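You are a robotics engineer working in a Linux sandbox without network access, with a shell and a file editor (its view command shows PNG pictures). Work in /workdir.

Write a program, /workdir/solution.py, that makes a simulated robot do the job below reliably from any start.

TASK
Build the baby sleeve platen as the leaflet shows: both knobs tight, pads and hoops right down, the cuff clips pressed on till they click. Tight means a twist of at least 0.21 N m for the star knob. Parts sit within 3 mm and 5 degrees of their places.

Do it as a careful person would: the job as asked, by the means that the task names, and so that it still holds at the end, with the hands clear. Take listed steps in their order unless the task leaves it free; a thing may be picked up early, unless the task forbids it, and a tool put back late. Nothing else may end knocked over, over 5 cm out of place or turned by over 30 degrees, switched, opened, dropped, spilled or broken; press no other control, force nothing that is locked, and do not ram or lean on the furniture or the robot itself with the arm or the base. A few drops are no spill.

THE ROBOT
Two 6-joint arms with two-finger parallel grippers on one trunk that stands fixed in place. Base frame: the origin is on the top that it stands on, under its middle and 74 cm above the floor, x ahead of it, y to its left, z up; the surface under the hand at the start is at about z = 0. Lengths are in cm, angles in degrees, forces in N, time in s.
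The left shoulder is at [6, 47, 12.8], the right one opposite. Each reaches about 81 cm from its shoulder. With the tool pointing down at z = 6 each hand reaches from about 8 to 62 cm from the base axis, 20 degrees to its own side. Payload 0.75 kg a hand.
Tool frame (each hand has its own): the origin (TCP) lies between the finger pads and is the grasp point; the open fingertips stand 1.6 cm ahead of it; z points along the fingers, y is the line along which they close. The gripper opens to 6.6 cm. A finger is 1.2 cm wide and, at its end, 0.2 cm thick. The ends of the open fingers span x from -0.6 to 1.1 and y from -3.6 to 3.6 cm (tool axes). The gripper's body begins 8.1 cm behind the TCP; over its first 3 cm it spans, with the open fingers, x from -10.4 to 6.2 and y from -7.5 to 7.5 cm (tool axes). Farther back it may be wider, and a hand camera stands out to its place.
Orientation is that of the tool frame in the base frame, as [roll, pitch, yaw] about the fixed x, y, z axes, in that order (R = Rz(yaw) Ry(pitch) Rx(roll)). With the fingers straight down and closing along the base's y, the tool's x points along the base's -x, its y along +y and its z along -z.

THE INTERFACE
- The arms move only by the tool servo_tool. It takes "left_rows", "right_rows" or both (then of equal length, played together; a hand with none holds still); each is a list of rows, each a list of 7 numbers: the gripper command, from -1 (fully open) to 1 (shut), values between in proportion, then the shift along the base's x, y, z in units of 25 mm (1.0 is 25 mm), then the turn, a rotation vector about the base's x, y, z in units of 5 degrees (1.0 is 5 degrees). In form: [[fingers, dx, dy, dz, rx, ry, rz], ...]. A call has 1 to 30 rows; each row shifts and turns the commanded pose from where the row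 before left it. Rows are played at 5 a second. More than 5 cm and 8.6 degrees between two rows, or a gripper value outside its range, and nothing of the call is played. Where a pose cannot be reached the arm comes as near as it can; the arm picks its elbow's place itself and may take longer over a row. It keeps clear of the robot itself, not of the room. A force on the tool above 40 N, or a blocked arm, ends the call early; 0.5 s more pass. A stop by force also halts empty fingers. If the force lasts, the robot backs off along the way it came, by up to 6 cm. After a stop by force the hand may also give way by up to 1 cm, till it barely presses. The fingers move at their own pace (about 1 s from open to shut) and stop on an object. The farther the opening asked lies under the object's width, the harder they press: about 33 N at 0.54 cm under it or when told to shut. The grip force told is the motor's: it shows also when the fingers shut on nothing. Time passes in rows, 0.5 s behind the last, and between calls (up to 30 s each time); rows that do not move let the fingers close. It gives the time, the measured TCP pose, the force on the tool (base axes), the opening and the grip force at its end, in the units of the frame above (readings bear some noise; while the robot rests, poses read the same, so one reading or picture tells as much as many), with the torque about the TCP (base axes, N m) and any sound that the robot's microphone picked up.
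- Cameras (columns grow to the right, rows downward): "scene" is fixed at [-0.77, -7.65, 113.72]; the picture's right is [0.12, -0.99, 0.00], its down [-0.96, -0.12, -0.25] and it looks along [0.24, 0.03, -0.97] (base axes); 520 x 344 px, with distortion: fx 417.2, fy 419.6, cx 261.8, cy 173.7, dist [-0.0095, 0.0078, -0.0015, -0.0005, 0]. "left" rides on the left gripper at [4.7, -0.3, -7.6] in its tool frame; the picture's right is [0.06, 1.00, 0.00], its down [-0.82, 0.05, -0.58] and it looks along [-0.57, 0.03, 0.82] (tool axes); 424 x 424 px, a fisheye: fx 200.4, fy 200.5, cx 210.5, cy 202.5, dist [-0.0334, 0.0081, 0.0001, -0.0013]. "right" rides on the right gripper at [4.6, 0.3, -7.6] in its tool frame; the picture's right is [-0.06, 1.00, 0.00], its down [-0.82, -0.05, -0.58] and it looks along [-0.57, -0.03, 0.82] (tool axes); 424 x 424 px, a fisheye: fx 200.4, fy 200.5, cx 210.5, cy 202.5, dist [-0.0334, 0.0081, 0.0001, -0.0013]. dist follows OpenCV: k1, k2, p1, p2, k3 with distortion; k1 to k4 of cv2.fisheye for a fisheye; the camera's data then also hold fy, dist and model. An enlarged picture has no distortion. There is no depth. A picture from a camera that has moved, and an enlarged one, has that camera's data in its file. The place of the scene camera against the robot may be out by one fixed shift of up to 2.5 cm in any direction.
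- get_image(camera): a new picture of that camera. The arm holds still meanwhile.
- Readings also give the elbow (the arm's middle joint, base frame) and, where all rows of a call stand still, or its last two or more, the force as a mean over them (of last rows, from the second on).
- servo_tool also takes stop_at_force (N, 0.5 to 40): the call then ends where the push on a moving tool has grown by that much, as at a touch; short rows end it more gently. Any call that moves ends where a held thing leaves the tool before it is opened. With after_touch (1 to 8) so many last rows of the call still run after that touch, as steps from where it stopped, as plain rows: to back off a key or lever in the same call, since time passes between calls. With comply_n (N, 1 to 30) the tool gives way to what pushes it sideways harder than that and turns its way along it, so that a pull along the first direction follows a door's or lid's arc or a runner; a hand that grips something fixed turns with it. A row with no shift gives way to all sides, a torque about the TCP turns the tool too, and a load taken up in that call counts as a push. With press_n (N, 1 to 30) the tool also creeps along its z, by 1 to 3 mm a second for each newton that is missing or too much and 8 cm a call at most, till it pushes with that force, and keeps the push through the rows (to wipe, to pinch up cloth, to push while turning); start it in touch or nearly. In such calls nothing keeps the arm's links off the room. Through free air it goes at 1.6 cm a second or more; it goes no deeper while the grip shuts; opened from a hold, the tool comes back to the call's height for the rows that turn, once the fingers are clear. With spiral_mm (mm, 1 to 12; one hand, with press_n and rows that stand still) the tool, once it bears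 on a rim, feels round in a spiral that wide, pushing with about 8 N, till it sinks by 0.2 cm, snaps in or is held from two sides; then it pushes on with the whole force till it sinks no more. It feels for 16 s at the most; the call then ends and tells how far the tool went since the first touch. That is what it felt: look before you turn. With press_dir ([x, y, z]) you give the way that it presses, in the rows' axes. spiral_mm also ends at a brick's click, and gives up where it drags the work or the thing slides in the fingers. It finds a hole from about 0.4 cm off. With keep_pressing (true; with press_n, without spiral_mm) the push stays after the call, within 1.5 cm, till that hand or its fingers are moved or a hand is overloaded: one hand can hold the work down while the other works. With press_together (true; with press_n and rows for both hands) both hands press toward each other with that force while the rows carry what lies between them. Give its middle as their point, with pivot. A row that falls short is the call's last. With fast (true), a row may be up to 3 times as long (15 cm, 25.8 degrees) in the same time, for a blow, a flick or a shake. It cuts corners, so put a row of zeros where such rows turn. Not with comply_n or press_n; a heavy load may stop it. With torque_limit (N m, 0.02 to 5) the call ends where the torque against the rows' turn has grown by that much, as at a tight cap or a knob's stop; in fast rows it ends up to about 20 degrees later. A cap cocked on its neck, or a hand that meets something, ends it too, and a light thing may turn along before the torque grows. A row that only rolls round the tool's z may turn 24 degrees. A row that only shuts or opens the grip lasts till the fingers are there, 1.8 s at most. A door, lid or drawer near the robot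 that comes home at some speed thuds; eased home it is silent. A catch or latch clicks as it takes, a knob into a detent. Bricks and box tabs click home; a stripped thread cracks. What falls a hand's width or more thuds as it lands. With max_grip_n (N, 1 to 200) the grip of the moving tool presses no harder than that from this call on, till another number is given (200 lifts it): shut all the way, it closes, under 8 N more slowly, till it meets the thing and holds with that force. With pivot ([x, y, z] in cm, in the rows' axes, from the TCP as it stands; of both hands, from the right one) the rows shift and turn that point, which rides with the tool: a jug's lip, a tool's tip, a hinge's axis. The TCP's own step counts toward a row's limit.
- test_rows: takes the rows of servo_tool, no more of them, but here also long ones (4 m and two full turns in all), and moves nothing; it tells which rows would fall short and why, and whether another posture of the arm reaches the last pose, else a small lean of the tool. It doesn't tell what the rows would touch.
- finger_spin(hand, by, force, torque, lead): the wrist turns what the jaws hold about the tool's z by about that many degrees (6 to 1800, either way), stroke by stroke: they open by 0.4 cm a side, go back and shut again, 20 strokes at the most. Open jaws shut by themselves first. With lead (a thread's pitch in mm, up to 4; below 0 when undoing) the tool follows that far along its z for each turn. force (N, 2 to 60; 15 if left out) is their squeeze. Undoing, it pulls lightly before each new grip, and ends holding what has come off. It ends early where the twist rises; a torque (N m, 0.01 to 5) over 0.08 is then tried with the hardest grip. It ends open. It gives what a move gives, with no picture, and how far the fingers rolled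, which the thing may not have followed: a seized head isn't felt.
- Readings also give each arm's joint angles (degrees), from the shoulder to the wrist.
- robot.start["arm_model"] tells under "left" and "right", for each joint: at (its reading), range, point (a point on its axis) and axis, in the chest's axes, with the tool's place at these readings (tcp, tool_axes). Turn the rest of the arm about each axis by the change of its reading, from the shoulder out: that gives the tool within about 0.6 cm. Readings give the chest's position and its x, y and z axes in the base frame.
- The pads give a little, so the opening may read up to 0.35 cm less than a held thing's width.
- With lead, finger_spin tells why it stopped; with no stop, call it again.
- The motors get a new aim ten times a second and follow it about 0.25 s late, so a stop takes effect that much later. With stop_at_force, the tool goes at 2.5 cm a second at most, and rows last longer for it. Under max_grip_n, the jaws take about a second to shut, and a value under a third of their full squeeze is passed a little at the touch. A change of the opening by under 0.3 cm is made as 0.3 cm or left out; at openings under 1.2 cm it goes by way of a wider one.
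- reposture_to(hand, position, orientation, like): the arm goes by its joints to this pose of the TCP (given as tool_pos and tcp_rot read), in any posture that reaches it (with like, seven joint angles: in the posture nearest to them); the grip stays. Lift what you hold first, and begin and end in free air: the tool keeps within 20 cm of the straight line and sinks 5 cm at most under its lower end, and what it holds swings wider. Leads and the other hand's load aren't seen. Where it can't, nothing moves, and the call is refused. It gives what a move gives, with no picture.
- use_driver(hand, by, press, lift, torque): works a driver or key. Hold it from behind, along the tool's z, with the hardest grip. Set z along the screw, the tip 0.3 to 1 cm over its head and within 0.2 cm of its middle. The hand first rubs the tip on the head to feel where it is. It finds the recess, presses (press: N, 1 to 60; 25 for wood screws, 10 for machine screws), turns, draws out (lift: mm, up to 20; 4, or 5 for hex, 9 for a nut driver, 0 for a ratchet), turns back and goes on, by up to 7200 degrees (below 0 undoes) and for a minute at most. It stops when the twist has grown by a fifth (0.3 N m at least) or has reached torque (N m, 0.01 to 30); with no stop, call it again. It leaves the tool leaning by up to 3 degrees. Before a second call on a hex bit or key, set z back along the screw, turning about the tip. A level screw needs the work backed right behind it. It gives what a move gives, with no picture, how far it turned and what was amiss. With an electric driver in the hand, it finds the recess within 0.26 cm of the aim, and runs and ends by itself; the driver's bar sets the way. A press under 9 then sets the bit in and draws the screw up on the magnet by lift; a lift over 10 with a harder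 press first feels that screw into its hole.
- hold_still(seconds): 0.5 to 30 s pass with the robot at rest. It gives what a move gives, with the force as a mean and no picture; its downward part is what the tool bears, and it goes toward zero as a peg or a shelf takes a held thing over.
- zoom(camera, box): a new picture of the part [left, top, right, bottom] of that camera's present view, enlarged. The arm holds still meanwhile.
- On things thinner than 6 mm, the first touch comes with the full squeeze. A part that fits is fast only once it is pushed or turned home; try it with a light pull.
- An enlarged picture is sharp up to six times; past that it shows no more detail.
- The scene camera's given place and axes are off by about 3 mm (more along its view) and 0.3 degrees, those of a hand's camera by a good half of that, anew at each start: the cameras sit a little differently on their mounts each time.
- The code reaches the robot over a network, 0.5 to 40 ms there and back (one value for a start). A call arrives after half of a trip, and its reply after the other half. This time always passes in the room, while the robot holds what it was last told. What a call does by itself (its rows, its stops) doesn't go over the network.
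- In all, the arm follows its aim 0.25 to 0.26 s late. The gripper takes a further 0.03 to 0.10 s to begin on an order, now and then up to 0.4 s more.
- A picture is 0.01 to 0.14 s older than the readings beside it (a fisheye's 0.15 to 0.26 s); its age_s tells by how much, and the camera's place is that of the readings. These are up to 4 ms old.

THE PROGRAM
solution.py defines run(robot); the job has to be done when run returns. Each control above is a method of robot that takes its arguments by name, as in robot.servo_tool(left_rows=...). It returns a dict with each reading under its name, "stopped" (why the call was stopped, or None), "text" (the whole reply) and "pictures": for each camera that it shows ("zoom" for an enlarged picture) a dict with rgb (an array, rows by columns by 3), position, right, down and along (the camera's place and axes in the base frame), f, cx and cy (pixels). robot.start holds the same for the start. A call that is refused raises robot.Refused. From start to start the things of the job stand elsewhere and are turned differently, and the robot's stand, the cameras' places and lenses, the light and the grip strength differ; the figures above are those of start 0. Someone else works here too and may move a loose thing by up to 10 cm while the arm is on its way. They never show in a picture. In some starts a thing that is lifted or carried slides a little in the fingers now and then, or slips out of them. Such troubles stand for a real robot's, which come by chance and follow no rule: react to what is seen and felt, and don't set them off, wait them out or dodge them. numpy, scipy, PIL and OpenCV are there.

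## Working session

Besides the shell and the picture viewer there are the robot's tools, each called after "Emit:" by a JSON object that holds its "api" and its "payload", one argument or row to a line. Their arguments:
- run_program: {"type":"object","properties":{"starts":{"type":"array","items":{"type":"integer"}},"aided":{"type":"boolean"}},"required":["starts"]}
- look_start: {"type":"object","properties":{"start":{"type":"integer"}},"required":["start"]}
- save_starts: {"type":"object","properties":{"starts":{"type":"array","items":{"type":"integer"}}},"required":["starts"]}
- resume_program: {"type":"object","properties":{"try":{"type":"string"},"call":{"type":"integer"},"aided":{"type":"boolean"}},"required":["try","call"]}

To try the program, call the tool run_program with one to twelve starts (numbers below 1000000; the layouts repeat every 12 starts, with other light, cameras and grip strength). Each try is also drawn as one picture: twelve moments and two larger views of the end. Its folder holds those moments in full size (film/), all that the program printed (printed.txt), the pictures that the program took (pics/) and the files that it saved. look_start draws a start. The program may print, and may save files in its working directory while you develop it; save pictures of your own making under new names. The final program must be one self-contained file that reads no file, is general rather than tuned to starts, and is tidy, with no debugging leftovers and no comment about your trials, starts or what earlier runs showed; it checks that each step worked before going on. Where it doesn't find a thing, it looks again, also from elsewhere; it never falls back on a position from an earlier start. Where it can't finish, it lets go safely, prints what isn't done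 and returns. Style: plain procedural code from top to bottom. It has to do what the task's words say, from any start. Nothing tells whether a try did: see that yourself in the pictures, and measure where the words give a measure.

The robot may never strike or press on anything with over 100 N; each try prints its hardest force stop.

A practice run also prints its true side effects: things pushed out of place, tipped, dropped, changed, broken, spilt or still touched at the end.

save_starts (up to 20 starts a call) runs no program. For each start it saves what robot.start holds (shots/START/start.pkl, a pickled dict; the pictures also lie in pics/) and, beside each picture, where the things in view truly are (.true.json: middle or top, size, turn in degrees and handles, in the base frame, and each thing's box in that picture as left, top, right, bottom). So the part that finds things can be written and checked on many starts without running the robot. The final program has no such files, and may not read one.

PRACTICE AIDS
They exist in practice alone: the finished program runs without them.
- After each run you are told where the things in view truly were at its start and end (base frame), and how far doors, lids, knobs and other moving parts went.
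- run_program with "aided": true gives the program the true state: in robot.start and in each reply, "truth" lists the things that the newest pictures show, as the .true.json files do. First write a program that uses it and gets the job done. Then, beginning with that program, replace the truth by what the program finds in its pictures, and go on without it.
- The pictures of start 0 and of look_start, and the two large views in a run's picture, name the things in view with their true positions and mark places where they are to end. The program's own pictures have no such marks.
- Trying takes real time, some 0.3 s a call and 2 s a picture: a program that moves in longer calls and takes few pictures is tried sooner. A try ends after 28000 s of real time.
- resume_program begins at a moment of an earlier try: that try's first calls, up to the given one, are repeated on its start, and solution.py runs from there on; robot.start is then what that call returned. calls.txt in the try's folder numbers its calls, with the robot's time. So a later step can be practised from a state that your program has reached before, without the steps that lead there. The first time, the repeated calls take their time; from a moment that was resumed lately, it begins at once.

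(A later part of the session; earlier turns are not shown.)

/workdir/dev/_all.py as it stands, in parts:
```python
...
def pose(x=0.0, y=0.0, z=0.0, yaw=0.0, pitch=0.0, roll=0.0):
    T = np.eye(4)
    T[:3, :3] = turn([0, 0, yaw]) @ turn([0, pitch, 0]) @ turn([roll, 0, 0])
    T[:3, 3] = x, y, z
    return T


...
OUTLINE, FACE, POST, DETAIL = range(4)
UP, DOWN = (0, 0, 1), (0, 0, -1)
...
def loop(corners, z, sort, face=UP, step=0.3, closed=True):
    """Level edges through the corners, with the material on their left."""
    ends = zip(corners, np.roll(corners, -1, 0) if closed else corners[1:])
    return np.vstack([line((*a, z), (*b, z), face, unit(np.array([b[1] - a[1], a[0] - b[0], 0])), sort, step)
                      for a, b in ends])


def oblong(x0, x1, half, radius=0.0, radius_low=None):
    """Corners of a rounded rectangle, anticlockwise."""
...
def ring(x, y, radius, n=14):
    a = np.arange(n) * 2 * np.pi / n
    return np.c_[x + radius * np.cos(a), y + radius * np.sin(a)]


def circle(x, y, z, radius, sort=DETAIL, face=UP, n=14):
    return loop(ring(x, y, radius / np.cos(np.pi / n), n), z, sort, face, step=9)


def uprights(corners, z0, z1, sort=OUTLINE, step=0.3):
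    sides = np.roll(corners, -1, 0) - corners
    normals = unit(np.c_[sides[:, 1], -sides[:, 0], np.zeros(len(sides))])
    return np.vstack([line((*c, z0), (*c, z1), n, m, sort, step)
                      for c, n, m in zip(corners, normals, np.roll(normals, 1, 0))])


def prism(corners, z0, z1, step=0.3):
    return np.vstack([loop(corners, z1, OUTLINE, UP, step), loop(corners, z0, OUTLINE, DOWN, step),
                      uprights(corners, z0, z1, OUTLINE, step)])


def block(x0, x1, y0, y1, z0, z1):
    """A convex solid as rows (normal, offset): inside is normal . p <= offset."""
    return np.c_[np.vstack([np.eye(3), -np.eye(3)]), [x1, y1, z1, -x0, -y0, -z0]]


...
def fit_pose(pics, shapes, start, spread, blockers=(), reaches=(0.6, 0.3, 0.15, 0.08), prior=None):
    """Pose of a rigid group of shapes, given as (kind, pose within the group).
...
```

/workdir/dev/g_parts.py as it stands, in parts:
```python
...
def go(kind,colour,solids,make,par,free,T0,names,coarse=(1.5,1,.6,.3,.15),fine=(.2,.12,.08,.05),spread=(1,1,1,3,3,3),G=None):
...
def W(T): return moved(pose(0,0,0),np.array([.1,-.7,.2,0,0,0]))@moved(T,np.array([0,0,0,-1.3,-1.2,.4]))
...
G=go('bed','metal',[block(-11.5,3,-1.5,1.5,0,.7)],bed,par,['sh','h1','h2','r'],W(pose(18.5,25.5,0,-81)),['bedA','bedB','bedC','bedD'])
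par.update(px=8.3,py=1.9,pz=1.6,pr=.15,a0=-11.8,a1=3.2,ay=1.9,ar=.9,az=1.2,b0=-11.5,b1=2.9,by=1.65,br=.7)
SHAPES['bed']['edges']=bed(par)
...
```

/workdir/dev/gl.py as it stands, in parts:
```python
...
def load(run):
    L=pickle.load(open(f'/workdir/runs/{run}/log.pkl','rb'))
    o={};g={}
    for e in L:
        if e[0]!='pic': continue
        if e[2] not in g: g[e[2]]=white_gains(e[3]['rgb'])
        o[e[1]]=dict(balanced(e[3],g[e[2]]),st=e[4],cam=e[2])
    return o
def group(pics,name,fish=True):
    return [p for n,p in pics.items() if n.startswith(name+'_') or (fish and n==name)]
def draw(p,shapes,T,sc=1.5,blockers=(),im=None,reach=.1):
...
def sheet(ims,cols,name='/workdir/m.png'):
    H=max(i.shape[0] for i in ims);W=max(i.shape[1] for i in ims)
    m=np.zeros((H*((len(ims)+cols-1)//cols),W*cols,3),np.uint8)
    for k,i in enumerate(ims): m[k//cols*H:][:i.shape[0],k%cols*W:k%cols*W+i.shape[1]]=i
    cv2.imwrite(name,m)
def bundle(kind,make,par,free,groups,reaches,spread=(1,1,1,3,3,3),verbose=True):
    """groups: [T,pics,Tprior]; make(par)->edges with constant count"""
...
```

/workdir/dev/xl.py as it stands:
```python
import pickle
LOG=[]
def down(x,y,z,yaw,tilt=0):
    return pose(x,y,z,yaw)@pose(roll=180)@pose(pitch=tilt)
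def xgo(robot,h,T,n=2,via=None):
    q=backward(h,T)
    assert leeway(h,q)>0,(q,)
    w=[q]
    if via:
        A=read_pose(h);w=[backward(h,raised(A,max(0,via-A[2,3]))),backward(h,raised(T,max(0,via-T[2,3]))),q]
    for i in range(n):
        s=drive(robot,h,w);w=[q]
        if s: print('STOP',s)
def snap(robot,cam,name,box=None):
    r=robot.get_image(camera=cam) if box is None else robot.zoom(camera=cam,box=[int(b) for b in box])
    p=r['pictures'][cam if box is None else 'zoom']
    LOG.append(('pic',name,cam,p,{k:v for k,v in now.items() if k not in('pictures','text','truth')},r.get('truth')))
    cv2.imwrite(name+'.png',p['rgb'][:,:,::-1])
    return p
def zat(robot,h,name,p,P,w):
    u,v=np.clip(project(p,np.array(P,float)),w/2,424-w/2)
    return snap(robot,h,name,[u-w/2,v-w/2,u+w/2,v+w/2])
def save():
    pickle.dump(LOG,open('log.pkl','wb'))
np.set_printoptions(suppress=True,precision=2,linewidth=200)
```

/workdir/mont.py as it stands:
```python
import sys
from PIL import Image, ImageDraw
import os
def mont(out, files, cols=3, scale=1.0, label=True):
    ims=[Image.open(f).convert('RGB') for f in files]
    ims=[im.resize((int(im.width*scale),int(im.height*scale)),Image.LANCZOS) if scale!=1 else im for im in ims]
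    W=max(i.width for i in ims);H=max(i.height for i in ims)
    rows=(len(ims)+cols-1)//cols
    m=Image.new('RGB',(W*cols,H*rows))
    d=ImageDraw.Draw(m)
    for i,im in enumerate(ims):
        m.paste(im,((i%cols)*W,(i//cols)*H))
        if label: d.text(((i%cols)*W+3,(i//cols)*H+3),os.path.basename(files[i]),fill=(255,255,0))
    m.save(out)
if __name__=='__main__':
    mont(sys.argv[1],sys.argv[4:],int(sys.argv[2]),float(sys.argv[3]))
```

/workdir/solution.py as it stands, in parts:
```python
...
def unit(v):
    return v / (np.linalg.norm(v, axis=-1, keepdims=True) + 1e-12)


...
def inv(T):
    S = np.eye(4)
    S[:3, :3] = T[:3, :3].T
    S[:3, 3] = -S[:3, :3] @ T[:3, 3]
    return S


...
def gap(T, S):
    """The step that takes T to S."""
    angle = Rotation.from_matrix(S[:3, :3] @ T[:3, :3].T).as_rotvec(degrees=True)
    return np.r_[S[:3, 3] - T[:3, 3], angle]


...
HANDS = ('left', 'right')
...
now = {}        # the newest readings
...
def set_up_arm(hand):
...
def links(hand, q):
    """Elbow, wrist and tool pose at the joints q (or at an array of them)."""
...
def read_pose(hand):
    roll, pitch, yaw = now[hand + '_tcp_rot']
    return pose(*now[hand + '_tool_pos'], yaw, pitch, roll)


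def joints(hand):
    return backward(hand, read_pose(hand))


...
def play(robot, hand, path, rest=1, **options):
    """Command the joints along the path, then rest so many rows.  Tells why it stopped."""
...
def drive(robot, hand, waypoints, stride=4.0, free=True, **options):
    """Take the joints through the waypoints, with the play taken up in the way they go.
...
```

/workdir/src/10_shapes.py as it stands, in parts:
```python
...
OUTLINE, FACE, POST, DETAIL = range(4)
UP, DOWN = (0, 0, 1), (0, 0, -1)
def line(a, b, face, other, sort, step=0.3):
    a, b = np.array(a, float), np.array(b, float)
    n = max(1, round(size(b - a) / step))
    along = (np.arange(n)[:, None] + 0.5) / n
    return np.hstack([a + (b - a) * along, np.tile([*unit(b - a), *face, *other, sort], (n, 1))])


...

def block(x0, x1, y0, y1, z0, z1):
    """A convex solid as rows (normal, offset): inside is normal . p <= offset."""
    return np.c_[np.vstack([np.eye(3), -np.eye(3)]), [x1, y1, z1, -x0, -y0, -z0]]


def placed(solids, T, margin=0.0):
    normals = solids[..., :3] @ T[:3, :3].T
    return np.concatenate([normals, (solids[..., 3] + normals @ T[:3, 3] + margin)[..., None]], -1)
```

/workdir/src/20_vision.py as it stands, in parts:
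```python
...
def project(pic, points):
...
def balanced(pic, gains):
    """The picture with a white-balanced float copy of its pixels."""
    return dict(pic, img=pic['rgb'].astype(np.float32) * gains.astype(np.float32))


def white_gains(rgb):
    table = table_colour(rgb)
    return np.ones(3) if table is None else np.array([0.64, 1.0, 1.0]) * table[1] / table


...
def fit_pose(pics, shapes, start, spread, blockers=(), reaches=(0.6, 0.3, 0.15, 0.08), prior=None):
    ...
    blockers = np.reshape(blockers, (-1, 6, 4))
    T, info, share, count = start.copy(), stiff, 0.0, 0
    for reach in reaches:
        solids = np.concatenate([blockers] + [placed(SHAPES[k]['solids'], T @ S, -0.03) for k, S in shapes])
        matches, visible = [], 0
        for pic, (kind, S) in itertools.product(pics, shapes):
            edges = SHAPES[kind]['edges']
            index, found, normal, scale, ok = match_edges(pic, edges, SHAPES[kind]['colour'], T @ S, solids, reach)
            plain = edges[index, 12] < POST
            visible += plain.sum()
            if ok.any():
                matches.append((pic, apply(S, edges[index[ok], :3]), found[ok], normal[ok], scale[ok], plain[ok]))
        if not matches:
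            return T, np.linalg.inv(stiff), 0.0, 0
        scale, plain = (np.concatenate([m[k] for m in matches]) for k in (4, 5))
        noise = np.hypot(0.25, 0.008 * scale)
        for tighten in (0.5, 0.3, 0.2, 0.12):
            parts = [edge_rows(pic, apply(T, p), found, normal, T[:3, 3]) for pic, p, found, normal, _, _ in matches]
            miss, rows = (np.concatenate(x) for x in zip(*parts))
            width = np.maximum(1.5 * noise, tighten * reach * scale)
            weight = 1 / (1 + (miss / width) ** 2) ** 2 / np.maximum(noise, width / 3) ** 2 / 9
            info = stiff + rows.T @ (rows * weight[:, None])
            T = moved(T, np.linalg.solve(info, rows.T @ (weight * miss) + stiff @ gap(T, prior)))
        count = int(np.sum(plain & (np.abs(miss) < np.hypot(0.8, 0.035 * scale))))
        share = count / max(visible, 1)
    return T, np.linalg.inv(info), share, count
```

View /workdir/m.png

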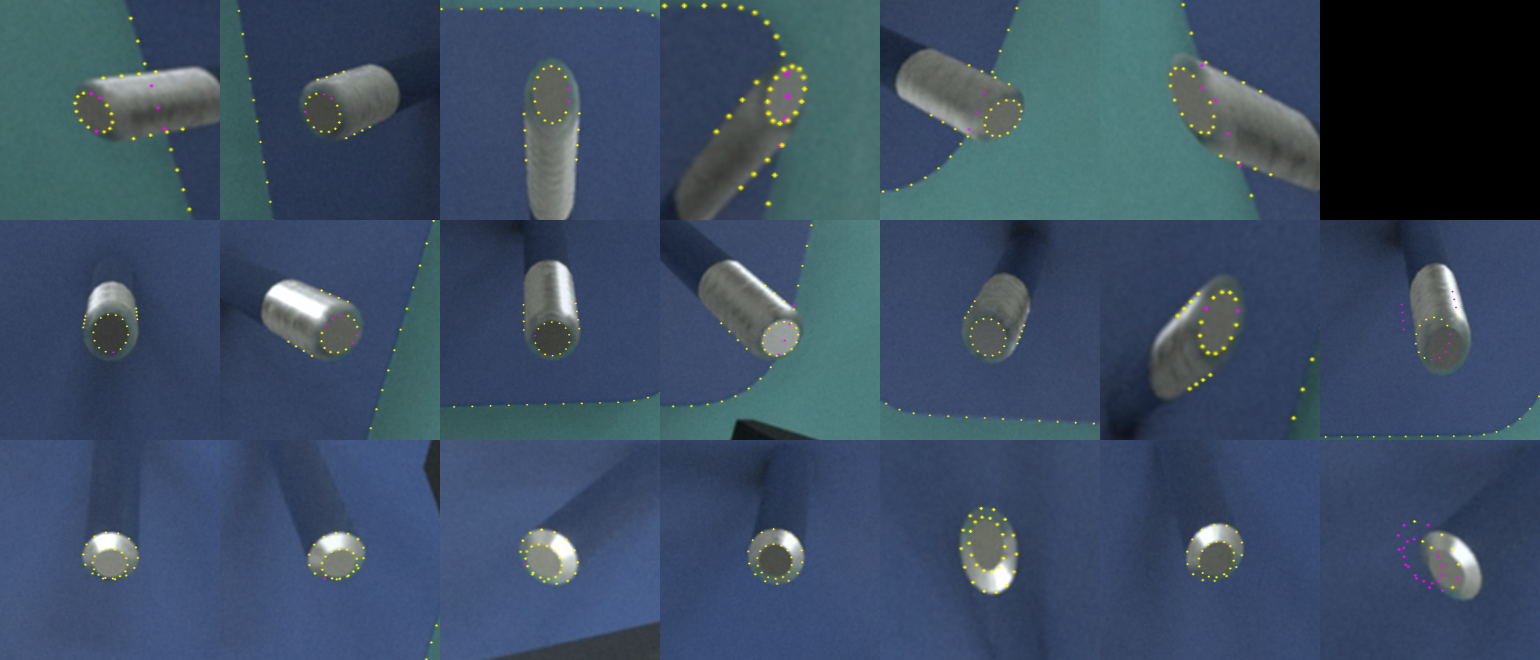

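View /workdir/m2.png

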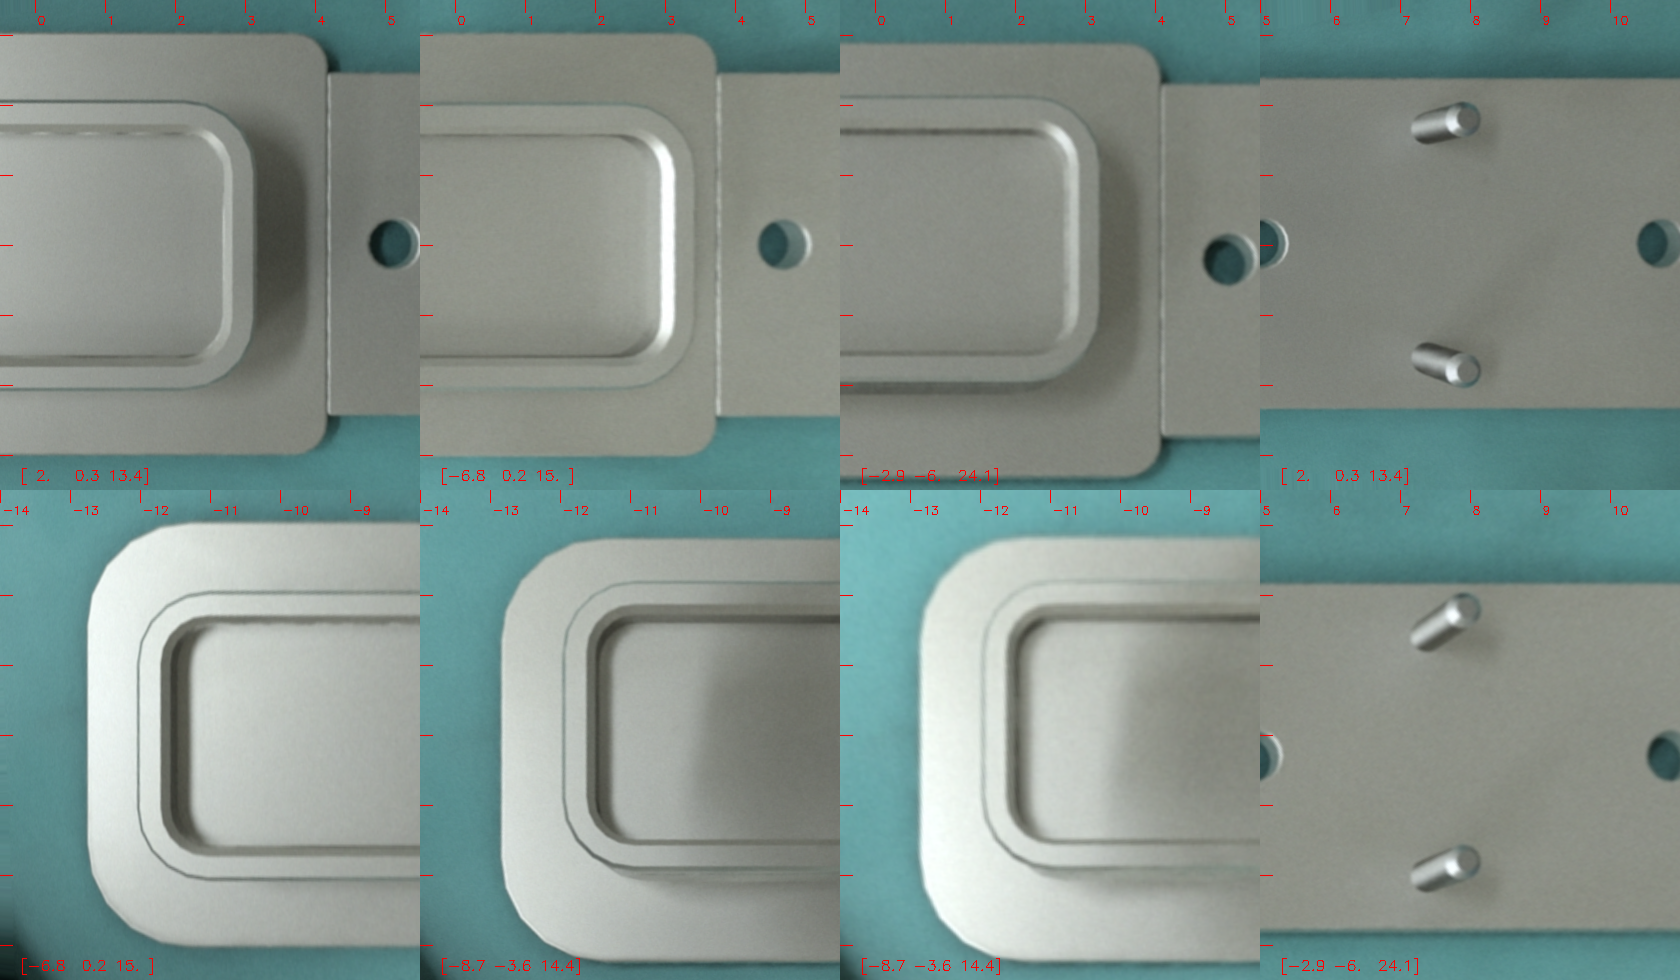

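```bash
cd /workdir && python3 - <<'E'
s=open('dev/g_parts.py').read()
s=s[:s.index("par.update(px=8.3")]+'''
par.update(px=7.9,py=1.8,pz=1.6,pr=.14,a0=-11.9,a1=3.1,ay=2.0,ar=1.0,az=1.58,b0=-11.56,b1=2.76,by=1.665,br=.7)
go('bed','metal',[block(-11.5,3,-1.5,1.5,0,.7)],bed,par,'px py pz pr a0 a1 ay ar az b0 b1 by br'.split(),G[0][2],None,fine=(.08,.05,.04),G=G)
ims+=[draw(G[i][1][j],[('bed',I)],G[i][0],1,reach=.05) for i,j in((0,1),(2,2),(3,1))]
def hoop(q):
    return np.vstack([loop(oblong(-q['ox'],q['ox'],q['hw'],q['r']),1.3,FACE),loop(oblong(-q['ix'],q['ix'],q['iy'],q['ir'])[::-1],q['iz'],FACE)])
G=go('hoop','metal',[block(-1,1,-1,1,-1,-.9)],hoop,dict(ox=8.4,hw=2.9,r=1.9,ix=7.6,iy=2.1,ir=1.06,iz=1.15),['r','ix','iy','ir'],W(pose(44.4,30.7,0,171)),['hoopA'])
def clip(q):
    return np.vstack([prism(oblong(-.8,.8,2.6),0,q['b']),prism(oblong(-q['tx'],q['tx'],q['ty']),q['b'],q['top'])[:],circle(0,q['hy'],0,q['r'],face=DOWN),circle(0,-q['hy'],0,q['r'],face=DOWN)])
sol=[block(-.8,.8,-2.6,2.6,0,1.75),block(-.36,.36,-1.15,1.15,1,2.7)]
def lying(x,y,yaw): return pose(x,y,.8,yaw,90)@pose(0,0,-1.4)
par=dict(b=1.8,tx=.4,ty=1.2,top=2.8,hy=1.8,r=.29)
G=go('clip','yellow',sol,clip,par,['b','tx','ty','top','hy','r'],W(lying(34.6,42.1,188)),['clipA','clipB','clipC','clipD'],spread=(1,1,1,2,2,2))
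ims+=[draw(g[1][0],[('clip',I)],g[0],1,reach=.05) for g in G[1:]]
def star(q,less=0):
    a=np.arange(40)*np.pi/20;r=q['r']+q['a']*np.cos(5*a)-less
    return np.c_[r*np.cos(a),r*np.sin(a)]
def knob(q):
    return np.vstack([prism(star(q),q['z0'],q['z1']),loop(star(q,q['c']),2.3,OUTLINE),uprights(ring(0,0,q['h'],16),.05,.8,POST),circle(0,0,0,q['h'],POST,DOWN)])
par=dict(r=1.4,a=.1,z0=.9,z1=2.15,c=.15,h=.7)
SHAPES['knob']=dict(colour='red',edges=knob(par),solids=np.array([block(-.9,.9,-.9,.9,.95,2.2)]))
best=max((fit_pose(group(p6,'knobA'),[('knob',I)],W(pose(46.5,46.5,0,y)),(1,1,.5,1,1,20),reaches=(1,.6,.3,.15,.08))[2],y) for y in range(0,72,12));print(best)
G=go('knob','red',SHAPES['knob']['solids'],knob,par,['r','a','z0','z1','c','h'],W(pose(46.5,46.5,0,best[1])),['knobA','knobB'],spread=(1,1,.4,1,1,20))
ims+=[draw(g[1][0],[('knob',I)],g[0],1,reach=.05) for g in G]
sheet(ims,4)
'''
open('dev/g_parts.py','w').write(s)
E
python3 dev/g_parts.py
```

```text
sh=4.322(0.006) h1=11.605(0.003) h2=5.325(0.005) r=0.368(0.001) med 0.54
   [-0.14  0.23 -0.47 -0.53 -0.23  0.24] [ 0.11  0.3  -0.15 -0.22 -0.14  0.22] [-0.26 -0.21 -0.16 -0.88  0.55 -0.53] [-0.02  0.6   0.04 -0.21 -1.47  0.08]
px=7.930(0.005) py=1.800(0.002) pz=1.644(0.008) pr=0.141(0.001) a0=-11.881(0.004) a1=3.068(0.003) ay=1.943(0.001) ar=0.909(0.006) az=1.661(0.007) b0=-11.548(0.004) b1=2.787(0.003) by=1.663(0.001) br=0.637(0.005) med 0.54
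   [-0.14  0.24 -0.46 -0.53  0.04  0.2 ] [ 0.11  0.29 -0.15 -0.18 -0.14  0.21] [-0.25 -0.22 -0.2  -0.92  0.24 -0.51] [-0.    0.59  0.03  0.   -0.63  0.21]
r=1.908(0.011) ix=7.624(0.004) iy=2.114(0.001) ir=1.056(0.009) med 0.51
   [ 0.14  0.69 -0.05  0.75 -0.7   0.33]
b=1.594(0.006) tx=0.373(0.004) ty=1.231(0.004) top=2.762(0.009) hy=1.813(0.005) r=0.271(0.003) med 0.25
   [-0.08  0.9  -0.05  0.41 -0.14  0.63] [ 0.04  0.01  0.08  0.27  0.05 -0.13] [ 0.02  0.52 -0.39  1.49 -2.24  1.49] [-0.25  1.38 -0.6   2.97  1.34  1.49]
(np.float64(0.6597222222222222), 12)
r=1.396(0.013) a=0.108(0.002) z0=0.982(0.016) z1=2.302(0.006) c=-0.002(0.003) h=0.831(0.010) med 0.81
   [  0.18   0.94  -0.33   2.53  -5.46 -31.85] [ 0.3   0.91  0.16 -1.83 -1.07 38.48]
```

View /workdir/m.png

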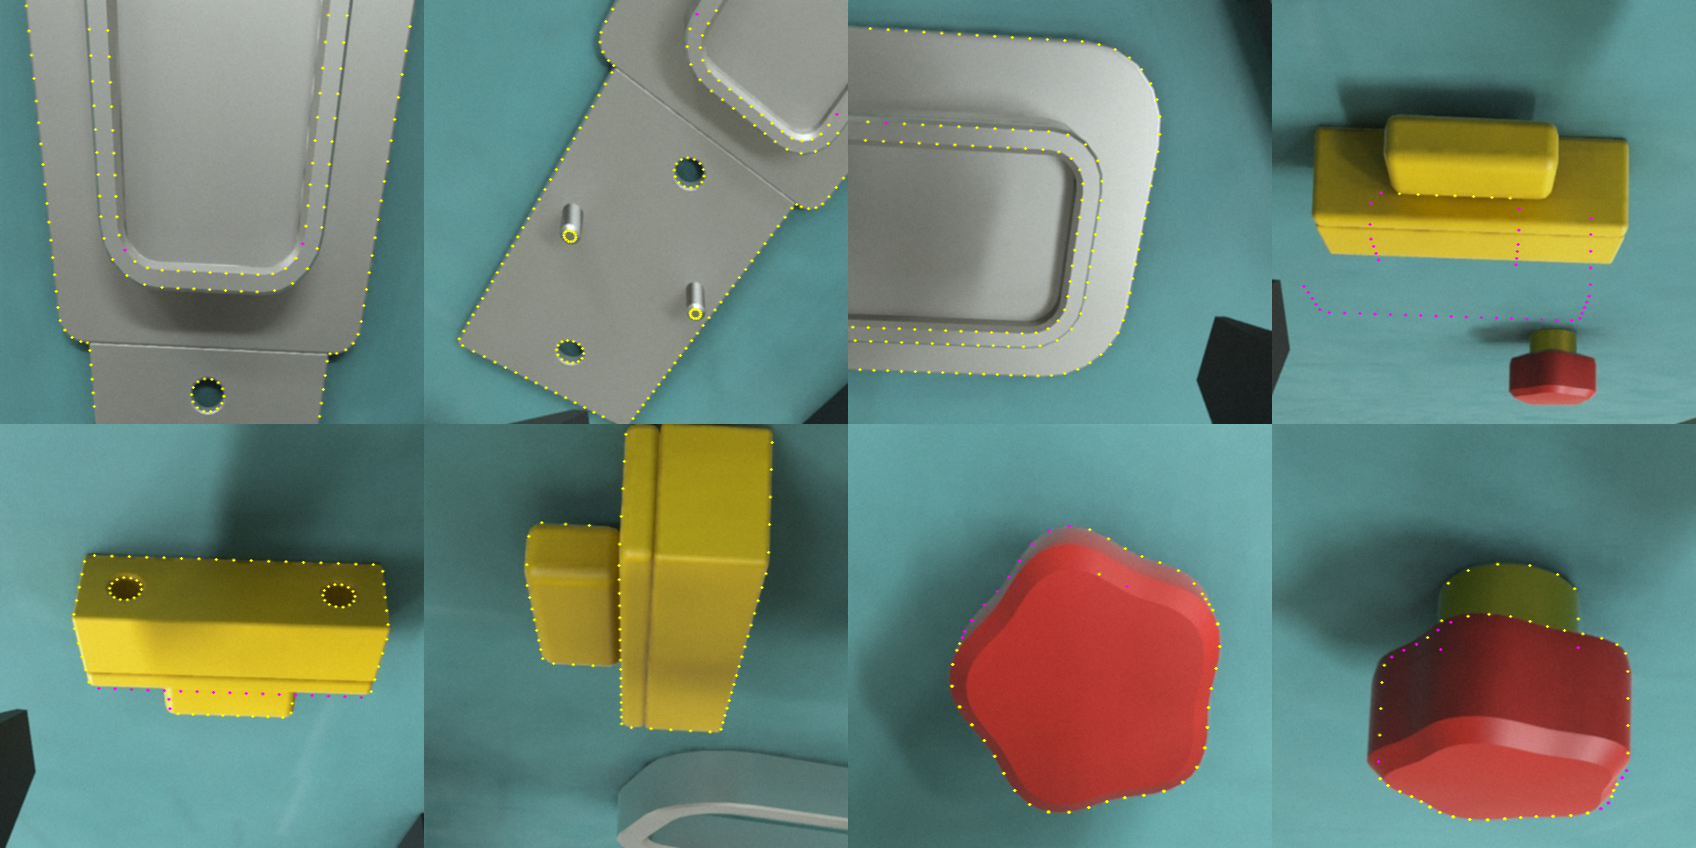

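```bash
cd /workdir && python3 - <<'E'
s=open('src/10_shapes.py').read()
s=s[:s.index('def block(')]+'''def block(x0, x1, y0, y1, z0, z1):
    """A convex solid as rows (normal, offset): inside is normal . p <= offset."""
    return np.c_[np.vstack([np.eye(3), -np.eye(3)]), [x1, y1, z1, -x0, -y0, -z0]]


def placed(solids, T, margin=0.0):
    normals = solids[..., :3] @ T[:3, :3].T
    return np.concatenate([normals, (solids[..., 3] + normals @ T[:3, 3] + margin)[..., None]], -1)


def shape(colour, edges, boxes, rests=(), symmetry=1):
    """A kind of part: its edges, the boxes that fill it, and the poses in which it can lie."""
    return dict(colour=colour, edges=np.vstack(edges), boxes=np.array(boxes, float), symmetry=symmetry,
                solids=np.array([block(*box) for box in boxes]), rests=[pose(), *rests])


def star(radius):
    a = np.arange(40) * np.pi / 20
    return (radius + 0.11 * np.cos(5 * a))[:, None] * np.c_[np.cos(a), np.sin(a)]


PLATE, RISER, BED, RIM, BAR = 1.0, 3.0, 0.4, 1.6, 1.0         # heights
STUD_X, PIN_X, ROW_Y, STUD_TOP, PIN_TOP = 8.25, 1.95, 4.5, 6.42, 5.03
BED_HOLE, POCKET_X, PEG_X = 11.6, -4.4, 7.9                   # along a bed
ROWS = (ROW_Y, -ROW_Y)
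PINS = [(x, y, top) for x, top in ((STUD_X, STUD_TOP), (PIN_X, PIN_TOP)) for y in ROWS]
BED_OUTLINE = np.vstack([[[13.1, -2.6], [13.1, 2.6], [4.31, 2.6]], oblong(-13.1, 4.3, 3.2, 0.52, 1.53), [[4.31, -2.6]]])

SHAPES = {
    'base': shape('blue', [prism(oblong(-10.75, 10.75, 7.5, 1.18), 0, PLATE),
                           *[circle(x, y, top, 0.19) for x, y, top in PINS],
                           *[circle(PIN_X, y, PIN_TOP - 0.16, 0.3) for y in ROWS],
                           *[uprights(ring(STUD_X, y, 0.31, 16), 5.0, 6.2, POST) for y in ROWS]],
                  [(-10.75, 10.75, -7.5, 7.5, 0, PLATE),
                   *[(x - 0.2, x + 0.2, y - 0.2, y + 0.2, PLATE, top - 0.2) for x, y, top in PINS]]),
    'bed': shape('metal', [loop(BED_OUTLINE, BED, FACE), circle(BED_HOLE, 0, BED, 0.37), circle(5.3, 0, BED, 0.37),
                           circle(PEG_X, 1.8, RIM, 0.14), circle(PEG_X, -1.8, RIM, 0.14),
                           loop(oblong(-11.87, 3.07, 1.95, 0.91), RIM, DETAIL, step=0.5),
                           loop(oblong(-11.56, 2.77, 1.665, 0.64)[::-1], RIM, DETAIL, step=0.5)],
                 [(-13.1, 4.3, -3.2, 3.2, 0, BED), (4.3, 13.1, -2.6, 2.6, 0, BED), (-11.7, 2.9, -1.9, 1.9, BED, RIM),
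                  (7.75, 8.05, 1.65, 1.95, BED, RIM), (7.75, 8.05, -1.95, -1.65, BED, RIM)]),
    'hoop': shape('metal', [loop(oblong(-8.4, 8.4, 2.9, 1.9), 1.3, FACE),
                            loop(oblong(-7.62, 7.62, 2.115, 1.06)[::-1], 1.15, FACE)],
                  [(-7, 7, 2.2, 2.9, 0, 1.3), (-7, 7, -2.9, -2.2, 0, 1.3),
                   (7.7, 8.4, -1.7, 1.7, 0, 1.3), (-8.4, -7.7, -1.7, 1.7, 0, 1.3)], symmetry=2),
    'riser': shape('black', [prism(oblong(-9.5, 9.5, 1.4), 0, RISER), circle(8.0, 0, RISER, 0.37),
                             circle(1.7, 0, RISER, 0.37)], [(-9.5, 9.5, -1.4, 1.4, 0, RISER)]),
    'bar': shape('green', [prism(oblong(-6.2, 6.2, 1.2), 0, BAR), *[circle(x, 0, BAR, 0.38) for x in ROWS]],
                 [(-6.2, 6.2, -1.2, 1.2, 0, BAR)], symmetry=2),
    'pad': shape('red', [prism(oblong(-7, 7, 1.5, 0.55), 0, 0.9)], [(-7, 7, -1.5, 1.5, 0, 0.9)], symmetry=2),
    'knob': shape('red', [prism(star(1.39), 1.0, 2.15), loop(star(1.24), 2.3, OUTLINE),
                          uprights(ring(0, 0, 0.8, 16), 0.1, 0.9, POST), circle(0, 0, 0, 0.8, POST, DOWN)],
                  [(-1, 1, -1, 1, 1.0, 2.25), (-0.55, 0.55, -0.55, 0.55, 0, 1.0)], symmetry=5),
    'clip': shape('yellow', [prism(oblong(-0.8, 0.8, 2.6), 0, 1.6), prism(oblong(-0.38, 0.38, 1.23), 1.6, 2.78),
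                             circle(0, 1.8, 0, 0.27, face=DOWN), circle(0, -1.8, 0, 0.27, face=DOWN)],
                  [(-0.8, 0.8, -2.6, 2.6, 0, 1.6), (-0.38, 0.38, -1.23, 1.23, 1.5, 2.78)],
                  rests=[pose(-1.2, 0, 0.8, pitch=90)], symmetry=2),
}


def corners(kind):
    """The eight corners of each of a part's boxes."""
    return np.array([list(itertools.product(box[:2], box[2:4], box[4:])) for box in SHAPES[kind]['boxes']])


'''
open('src/10_shapes.py','w').write(s)
s=open('src/20_vision.py').read()
s=s.replace('''            plain = edges[index, 12] < POST
            visible += plain.sum()
''','''            visible += len(index)
''').replace(", scale[ok], plain[ok]))",", scale[ok]))").replace("scale, plain = (np.concatenate([m[k] for m in matches]) for k in (4, 5))","scale = np.concatenate([m[4] for m in matches])").replace("normal, _, _ in matches","normal, _ in matches").replace("int(np.sum(plain & (np.abs(miss) < np.hypot(0.8, 0.035 * scale))))","int(np.sum(np.abs(miss) < np.hypot(0.8, 0.035 * scale)))")
open('src/20_vision.py','w').write(s)
E
cat > dev/g_fing2.py <<'E'
from gl import *
I=np.eye(4)
def finger_edges(q,w):
    e=[]
    for s in(1,-1):
        def P(xs,ys,d): return np.array([q['x1']+q['s1']*d if xs>0 else q['x0']-q['s0']*d,s*(w/2+(q['t']+q['so']*d if ys>0 else q['yi']+q['si']*d)),q['z']-d])
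        nx={1:unit(np.array([1,0,q['s1']])),-1:unit(np.array([-1,0,q['s0']]))};ny={1:unit(np.array([0,s,q['so']])),-1:unit(np.array([0,-s,-q['si']]))}
        for xs in(1,-1):
            for ys in(1,-1): e.append(line(P(xs,ys,0),P(xs,ys,3),nx[xs],ny[ys],OUTLINE,step=.21))
        e.append(line(P(1,-1,0),P(-1,-1,0),ny[-1],UP,OUTLINE,step=.13))
        e.append(line(P(1,-1,0),P(1,1,0),nx[1],UP,OUTLINE,step=.13))
    return np.vstack(e)
par=dict(x1=.75,x0=-.25,s1=.294,s0=.32,t=.2,so=.54,yi=0,si=.08,z=1.6)
SHAPES['f']=dict(colour='black',edges=finger_edges(par,6.6),solids=np.array([block(0,.1,0,.1,-50,-49)]))
G=[]
for k in range(12):
    s=pickle.load(open(f'shots/{k}/start.pkl','rb'));now.update(s)
    for h in HANDS:
        p=s['pictures'][h];p=balanced(p,white_gains(p['rgb']));T0=read_pose(h)
        T,C,sh,c=fit_pose([p],[('f',I)],T0,[.2,.2,.2,.15,.15,.15],reaches=(.5,.3,.15,.1))
        if sh>.5: G.append([T,[p],T0])
print(len(G))
P=load('011_start0');now.update(P['fing0']['st']);T0=read_pose('left')
G.append([fit_pose(group(P,'fing0'),[('f',I)],T0,[.2,.2,.2,.15,.15,.15],reaches=(.5,.3,.15,.1))[0],[P['fing0_0']]*3,T0])
par=bundle('f',lambda q:finger_edges(q,6.6),par,['x1','x0','s1','s0','t','so','si','z'],G,(.15,.1,.06),spread=(.16,.16,.16,.16,.16,.16))
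D=np.array([gap(I,inv(g[2])@g[0]) for g in G]);print(D.mean(0),D.std(0),D[0],D[-1])
sheet([draw(g[1][0],[('f',I)],g[0],1 if i==2 else 2)[(0 if i==2 else 250):][:424,(0 if i==2 else 212):][:,:424] for i,g in enumerate([G[0],G[5],G[-1]])],3)
E
python3 dev/g_fing2.py
cat > dev/e8.py <<'E'
def run(robot):
    now.update(robot.start)
    for h in HANDS: set_up_arm(h)
    for n,q in enumerate(([0,-45,118,0,107,0],[0,-5,75,0,110,0])):
        for h in HANDS:
            a=joints(h);drive(robot,h,[np.r_[a[0],q[1:]],np.array(q,float)]);print(links(h,joints(h))[1],now[h+'_tool_pos'],now['stopped'])
        play(robot,h,[],rest=1)
        p=snap(robot,'scene','s%d'%n)
        uv=project(p,np.array([[x,y,0.] for x in(-8,62) for y in(-60,60)]));lo=np.maximum(uv.min(0),0);hi=np.minimum(uv.max(0),[520,344]);w=np.array([150,100])
        m=np.ceil((hi-lo-10)/(w-10)).astype(int)
        for i,u in enumerate(np.linspace(lo[0],hi[0]-w[0],m[0])):
            for j,v in enumerate(np.linspace(lo[1],hi[1]-w[1],m[1])): snap(robot,'scene','s%d_%d%d'%(n,i,j),[u,v,u+w[0],v+w[1]])
    for h in HANDS: snap(robot,h,'f'+h);snap(robot,h,'f'+h+'_0',[110,110,310,310])
    save()
E
cat src/[0-9]*.py dev/xl.py dev/e8.py > solution.py
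```

```text
23
x1=0.855(0.050) x0=-0.132(0.050) s1=0.236(0.009) s0=0.254(0.018) t=0.176(0.012) so=0.305(0.036) si=0.044(0.009) z=1.586(0.064) med 0.2
[-0.02  0.05  0.11 -0.03  0.    0.03] [0.15 0.12 0.24 0.09 0.07 0.11] [ 0.07  0.27 -0.16  0.   -0.04  0.02] [ 0.06  0.28 -0.13 -0.12  0.06 -0.02]
```

View /workdir/m.png

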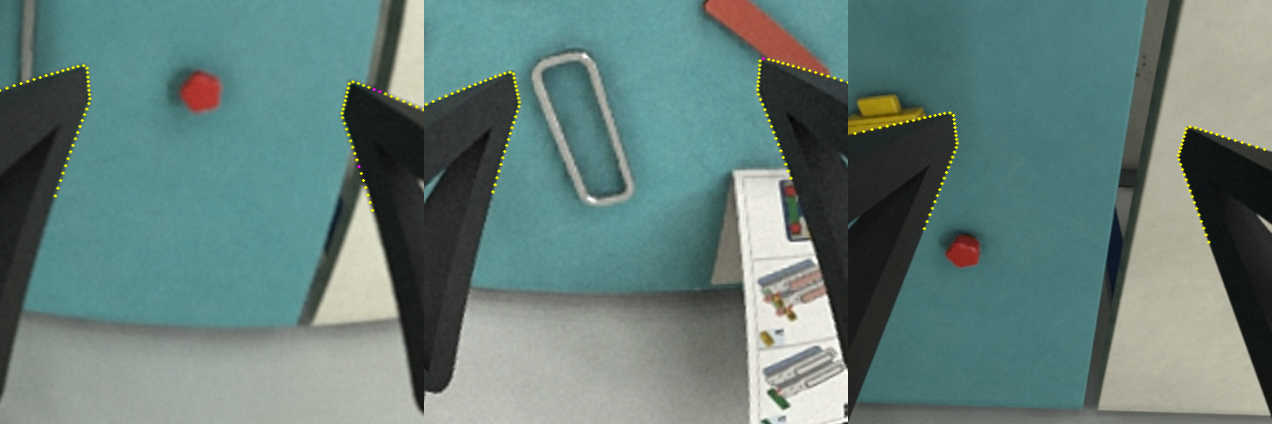

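Emit:
{"api": "run_program", "payload": {
  "starts": [1,4,9]
}}

```text
start 1: the program ran to its end; ended at 14 s after 30 calls; force stops 0; side effects: none; picture: runs/017_start1/film.png
truly, at the start (base frame, cm): platen base middle [20.4, 7.0, 3.2], turned 40.0 degrees; bed riser middle [30.4, 33.6, 1.5], turned -103.0 degrees; sleeve bed middle [11.1, 29.4, 0.8], turned 175.0 degrees; bed pad middle [39.2, 15.0, 0.5], turned -90.0 degrees; small hoop middle [43.1, 33.4, 0.7], turned -129.0 degrees; bed riser middle [28.2, -17.7, 1.5], turned -66.0 degrees; sleeve bed middle [11.4, -26.4, 0.8], turned 122.0 degrees; bed pad middle [37.0, -3.4, 0.5], turned -91.0 degrees; small hoop middle [41.3, -23.0, 0.7], turned 93.0 degrees; bridge bar middle [45.5, 0.8, 0.5], turned 163.0 degrees; cuff clip middle [21.4, 50.2, 0.8], turned 50.0 degrees; star knob middle [42.4, 47.5, 1.2], turned -125.0 degrees; cuff clip middle [28.1, -34.9, 0.8], turned 79.0 degrees; leaflet middle [63.1, 10.3, 13.3], turned -90.0 degrees
truly, at the end (base frame, cm): platen base middle [20.4, 7.0, 3.2], turned 40.0 degrees; bed riser middle [30.4, 33.6, 1.5], turned -103.0 degrees; sleeve bed middle [11.1, 29.4, 0.8], turned 175.0 degrees; bed pad middle [39.2, 15.0, 0.5], turned -90.0 degrees; small hoop middle [43.1, 33.4, 0.7], turned -129.0 degrees; bed riser middle [28.2, -17.7, 1.5], turned -66.0 degrees; sleeve bed middle [11.4, -26.4, 0.8], turned 122.0 degrees; bed pad middle [37.0, -3.4, 0.5], turned -91.0 degrees; small hoop middle [41.3, -23.0, 0.7], turned 93.0 degrees; bridge bar middle [45.5, 0.8, 0.5], turned 163.0 degrees; cuff clip middle [21.4, 50.2, 0.8], turned 50.0 degrees; star knob middle [42.4, 47.5, 1.2], turned -125.0 degrees; cuff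 clip middle [28.1, -34.9, 0.8], turned 79.0 degrees; star knob middle [49.5, -36.8, 1.2], turned -111.0 degrees
[17.5  47.41 47.94] [17.67, 47.03, 27.97] None
[ 22.53 -32.77  47.93] [22.22, -32.85, 27.96] stopped in row 8 (right hand): the arm was blocked (upper arm on something outside); the commanded pose is now the measured one
[37.61 47.08 53.02] [37.47, 47.01, 33.05] None
[ 37.6  -46.85  53.51] [37.6, -46.75, 33.54] None

start 4: the program ran to its end; ended at 13 s after 28 calls; force stops 0; side effects: none; picture: runs/017_start4/film.png
truly, at the start (base frame, cm): platen base middle [23.4, 5.0, 3.2], turned -86.0 degrees; bed riser middle [46.5, 32.6, 1.5], turned -106.0 degrees; sleeve bed middle [3.3, 22.7, 0.8], turned 114.0 degrees; bed pad middle [48.6, 12.5, 0.5], turned -97.0 degrees; small hoop middle [29.4, 34.6, 0.7], turned -102.0 degrees; bed riser middle [29.2, -22.9, 1.5], turned -85.0 degrees; sleeve bed middle [9.3, -28.1, 0.8], turned -52.0 degrees; bed pad middle [45.6, -15.2, 0.5], turned 86.0 degrees; small hoop middle [36.1, -20.9, 0.7], turned -91.0 degrees; bridge bar middle [38.5, 16.5, 0.5], turned -178.0 degrees; cuff clip middle [25.2, 48.1, 0.8], turned 64.0 degrees; star knob middle [41.7, 46.6, 1.2], turned 174.0 degrees; cuff clip middle [25.2, -41.6, 0.8], turned 157.0 degrees; star knob middle [60.3, -28.0, 1.2], turned -18.0 degrees; leaflet middle [65.1, 3.5, 13.3], turned -92.0 degrees
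truly, at the end (base frame, cm): platen base middle [23.4, 5.0, 3.2], turned -86.0 degrees; bed riser middle [46.5, 32.6, 1.5], turned -106.0 degrees; sleeve bed middle [3.3, 22.7, 0.8], turned 114.0 degrees; bed pad middle [48.6, 12.5, 0.5], turned -97.0 degrees; small hoop middle [29.4, 34.6, 0.7], turned -102.0 degrees; bed riser middle [29.2, -22.9, 1.5], turned -85.0 degrees; sleeve bed middle [9.3, -28.1, 0.8], turned -52.0 degrees; bed pad middle [45.6, -15.2, 0.5], turned 86.0 degrees; small hoop middle [36.1, -20.9, 0.7], turned -91.0 degrees; bridge bar middle [38.5, 16.5, 0.5], turned -178.0 degrees; cuff clip middle [25.2, 48.1, 0.8], turned 64.0 degrees; star knob middle [41.7, 46.6, 1.2], turned 174.0 degrees; cuff clip middle [25.2, -41.6, 0.8], turned 157.0 degrees; star knob middle [60.3, -28.0, 1.2], turned -18.0 degrees
[17.49 47.31 47.72] [17.56, 47.0, 27.75] None
[ 22.83 -33.49  47.94] [22.42, -33.6, 27.97] stopped in row 7 (right hand): the arm was blocked (upper arm on something outside); the commanded pose is now the measured one
[37.86 46.92 53.08] [37.55, 46.96, 33.11] None
[ 37.56 -46.91  53.58] [37.7, -46.73, 33.61] None

start 9: the program crashed; ended at 0 s after 0 calls; force stops 0; side effects: none; picture: runs/017_start9/film.png
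truly, at the start (base frame, cm): platen base middle [24.5, -0.1, 3.2], turned -87.0 degrees; bed riser middle [9.3, 5.1, 1.5], turned -92.0 degrees; sleeve bed middle [8.3, 29.1, 0.8], turned 19.0 degrees; bed pad middle [37.2, 9.2, 0.5], turned -85.0 degrees; small hoop middle [44.4, 19.4, 0.7], turned 92.0 degrees; bed riser middle [25.5, -28.8, 1.5], turned -78.0 degrees; sleeve bed middle [6.7, -21.9, 0.8], turned -107.0 degrees; bed pad middle [45.2, -12.1, 0.5], turned 6.0 degrees; small hoop middle [39.9, -28.2, 0.7], turned -112.0 degrees; bridge bar middle [45.1, -5.5, 0.5], turned 78.0 degrees; cuff clip middle [34.7, 23.7, 0.8], turned 42.0 degrees; star knob middle [25.3, 35.6, 1.2], turned 129.0 degrees; cuff clip middle [26.9, -46.7, 0.8], turned -32.0 degrees; star knob middle [46.0, -50.2, 1.2], turned -47.0 degrees; leaflet middle [65.5, -1.7, 13.3], turned -93.0 degrees
truly, at the end (base frame, cm): platen base middle [24.5, -0.1, 3.2], turned -87.0 degrees; bed riser middle [9.3, 5.1, 1.5], turned -92.0 degrees; sleeve bed middle [8.3, 29.1, 0.8], turned 19.0 degrees; bed pad middle [37.2, 9.2, 0.5], turned -85.0 degrees; small hoop middle [44.4, 19.4, 0.7], turned 92.0 degrees; bed riser middle [25.5, -28.8, 1.5], turned -78.0 degrees; sleeve bed middle [6.7, -21.9, 0.8], turned -107.0 degrees; bed pad middle [45.2, -12.1, 0.5], turned 6.0 degrees; small hoop middle [39.9, -28.2, 0.7], turned -112.0 degrees; bridge bar middle [45.1, -5.5, 0.5], turned 78.0 degrees; cuff clip middle [34.7, 23.7, 0.8], turned 42.0 degrees; star knob middle [25.3, 35.6, 1.2], turned 129.0 degrees; cuff clip middle [26.9, -46.7, 0.8], turned -32.0 degrees; star knob middle [46.0, -50.2, 1.2], turned -47.0 degrees; leaflet middle [65.5, -1.7, 13.3], turned -93.0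 degrees
  r = _umath_linalg.det(a, signature=signature)
Traceback (most recent call last):
  File "solution.py", line 561, in run
    a=joints(h);drive(robot,h,[np.r_[a[0],q[1:]],np.array(q,float)]);print(links(h,joints(h))[1],now[h+'_tool_pos'],now['stopped'])
                ~~~~~^^^^^^^^^^^^^^^^^^^^^^^^^^^^^^^^^^^^^^^^^^^^^^^
  File "solution.py", line 523, in drive
    stopped = play(robot, hand, paced(hand, aims, stride), **options)
                                ~~~~~^^^^^^^^^^^^^^^^^^^^
  File "solution.py", line 505, in paced
    steps = np.array([gap(a, b) for a, b in zip(poses, poses[1:])])
                      ~~~^^^^^^
  File "solution.py", line 59, in gap
    angle = Rotation.from_matrix(S[:3, :3] @ T[:3, :3].T).as_rotvec(degrees=True)
            ~~~~~~~~~~~~~~~~~~~~^^^^^^^^^^^^^^^^^^^^^^^^^
  File "scipy/spatial/transform/_rotation.pyx", line 1159, in scipy.spatial.transform._rotation.Rotation.from_matrix
numpy.linalg.LinAlgError: SVD did not converge
```

```bash
cd /workdir && ls runs/017_start1 | wc -l; python3 mont.py m.png 3 1 runs/017_start{1,4,9}/s0.png runs/017_start{1,4,9}/s1.png
```

```text
31Traceback (most recent call last):
  File "/workdir/mont.py", line 16, in <module>
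    mont(sys.argv[1],sys.argv[4:],int(sys.argv[2]),float(sys.argv[3]))
    ~~~~^^^^^^^^^^^^^^^^^^^^^^^^^^^^^^^^^^^^^^^^^^^^^^^^^^^^^^^^^^^^^^
  File "/workdir/mont.py", line 5, in mont
    ims=[Image.open(f).convert('RGB') for f in files]
         ~~~~~~~~~~^^^
    fp = builtins.open(filename, "rb")
FileNotFoundError: [Errno 2] No such file or directory: 'runs/017_start9/s0.png'
```

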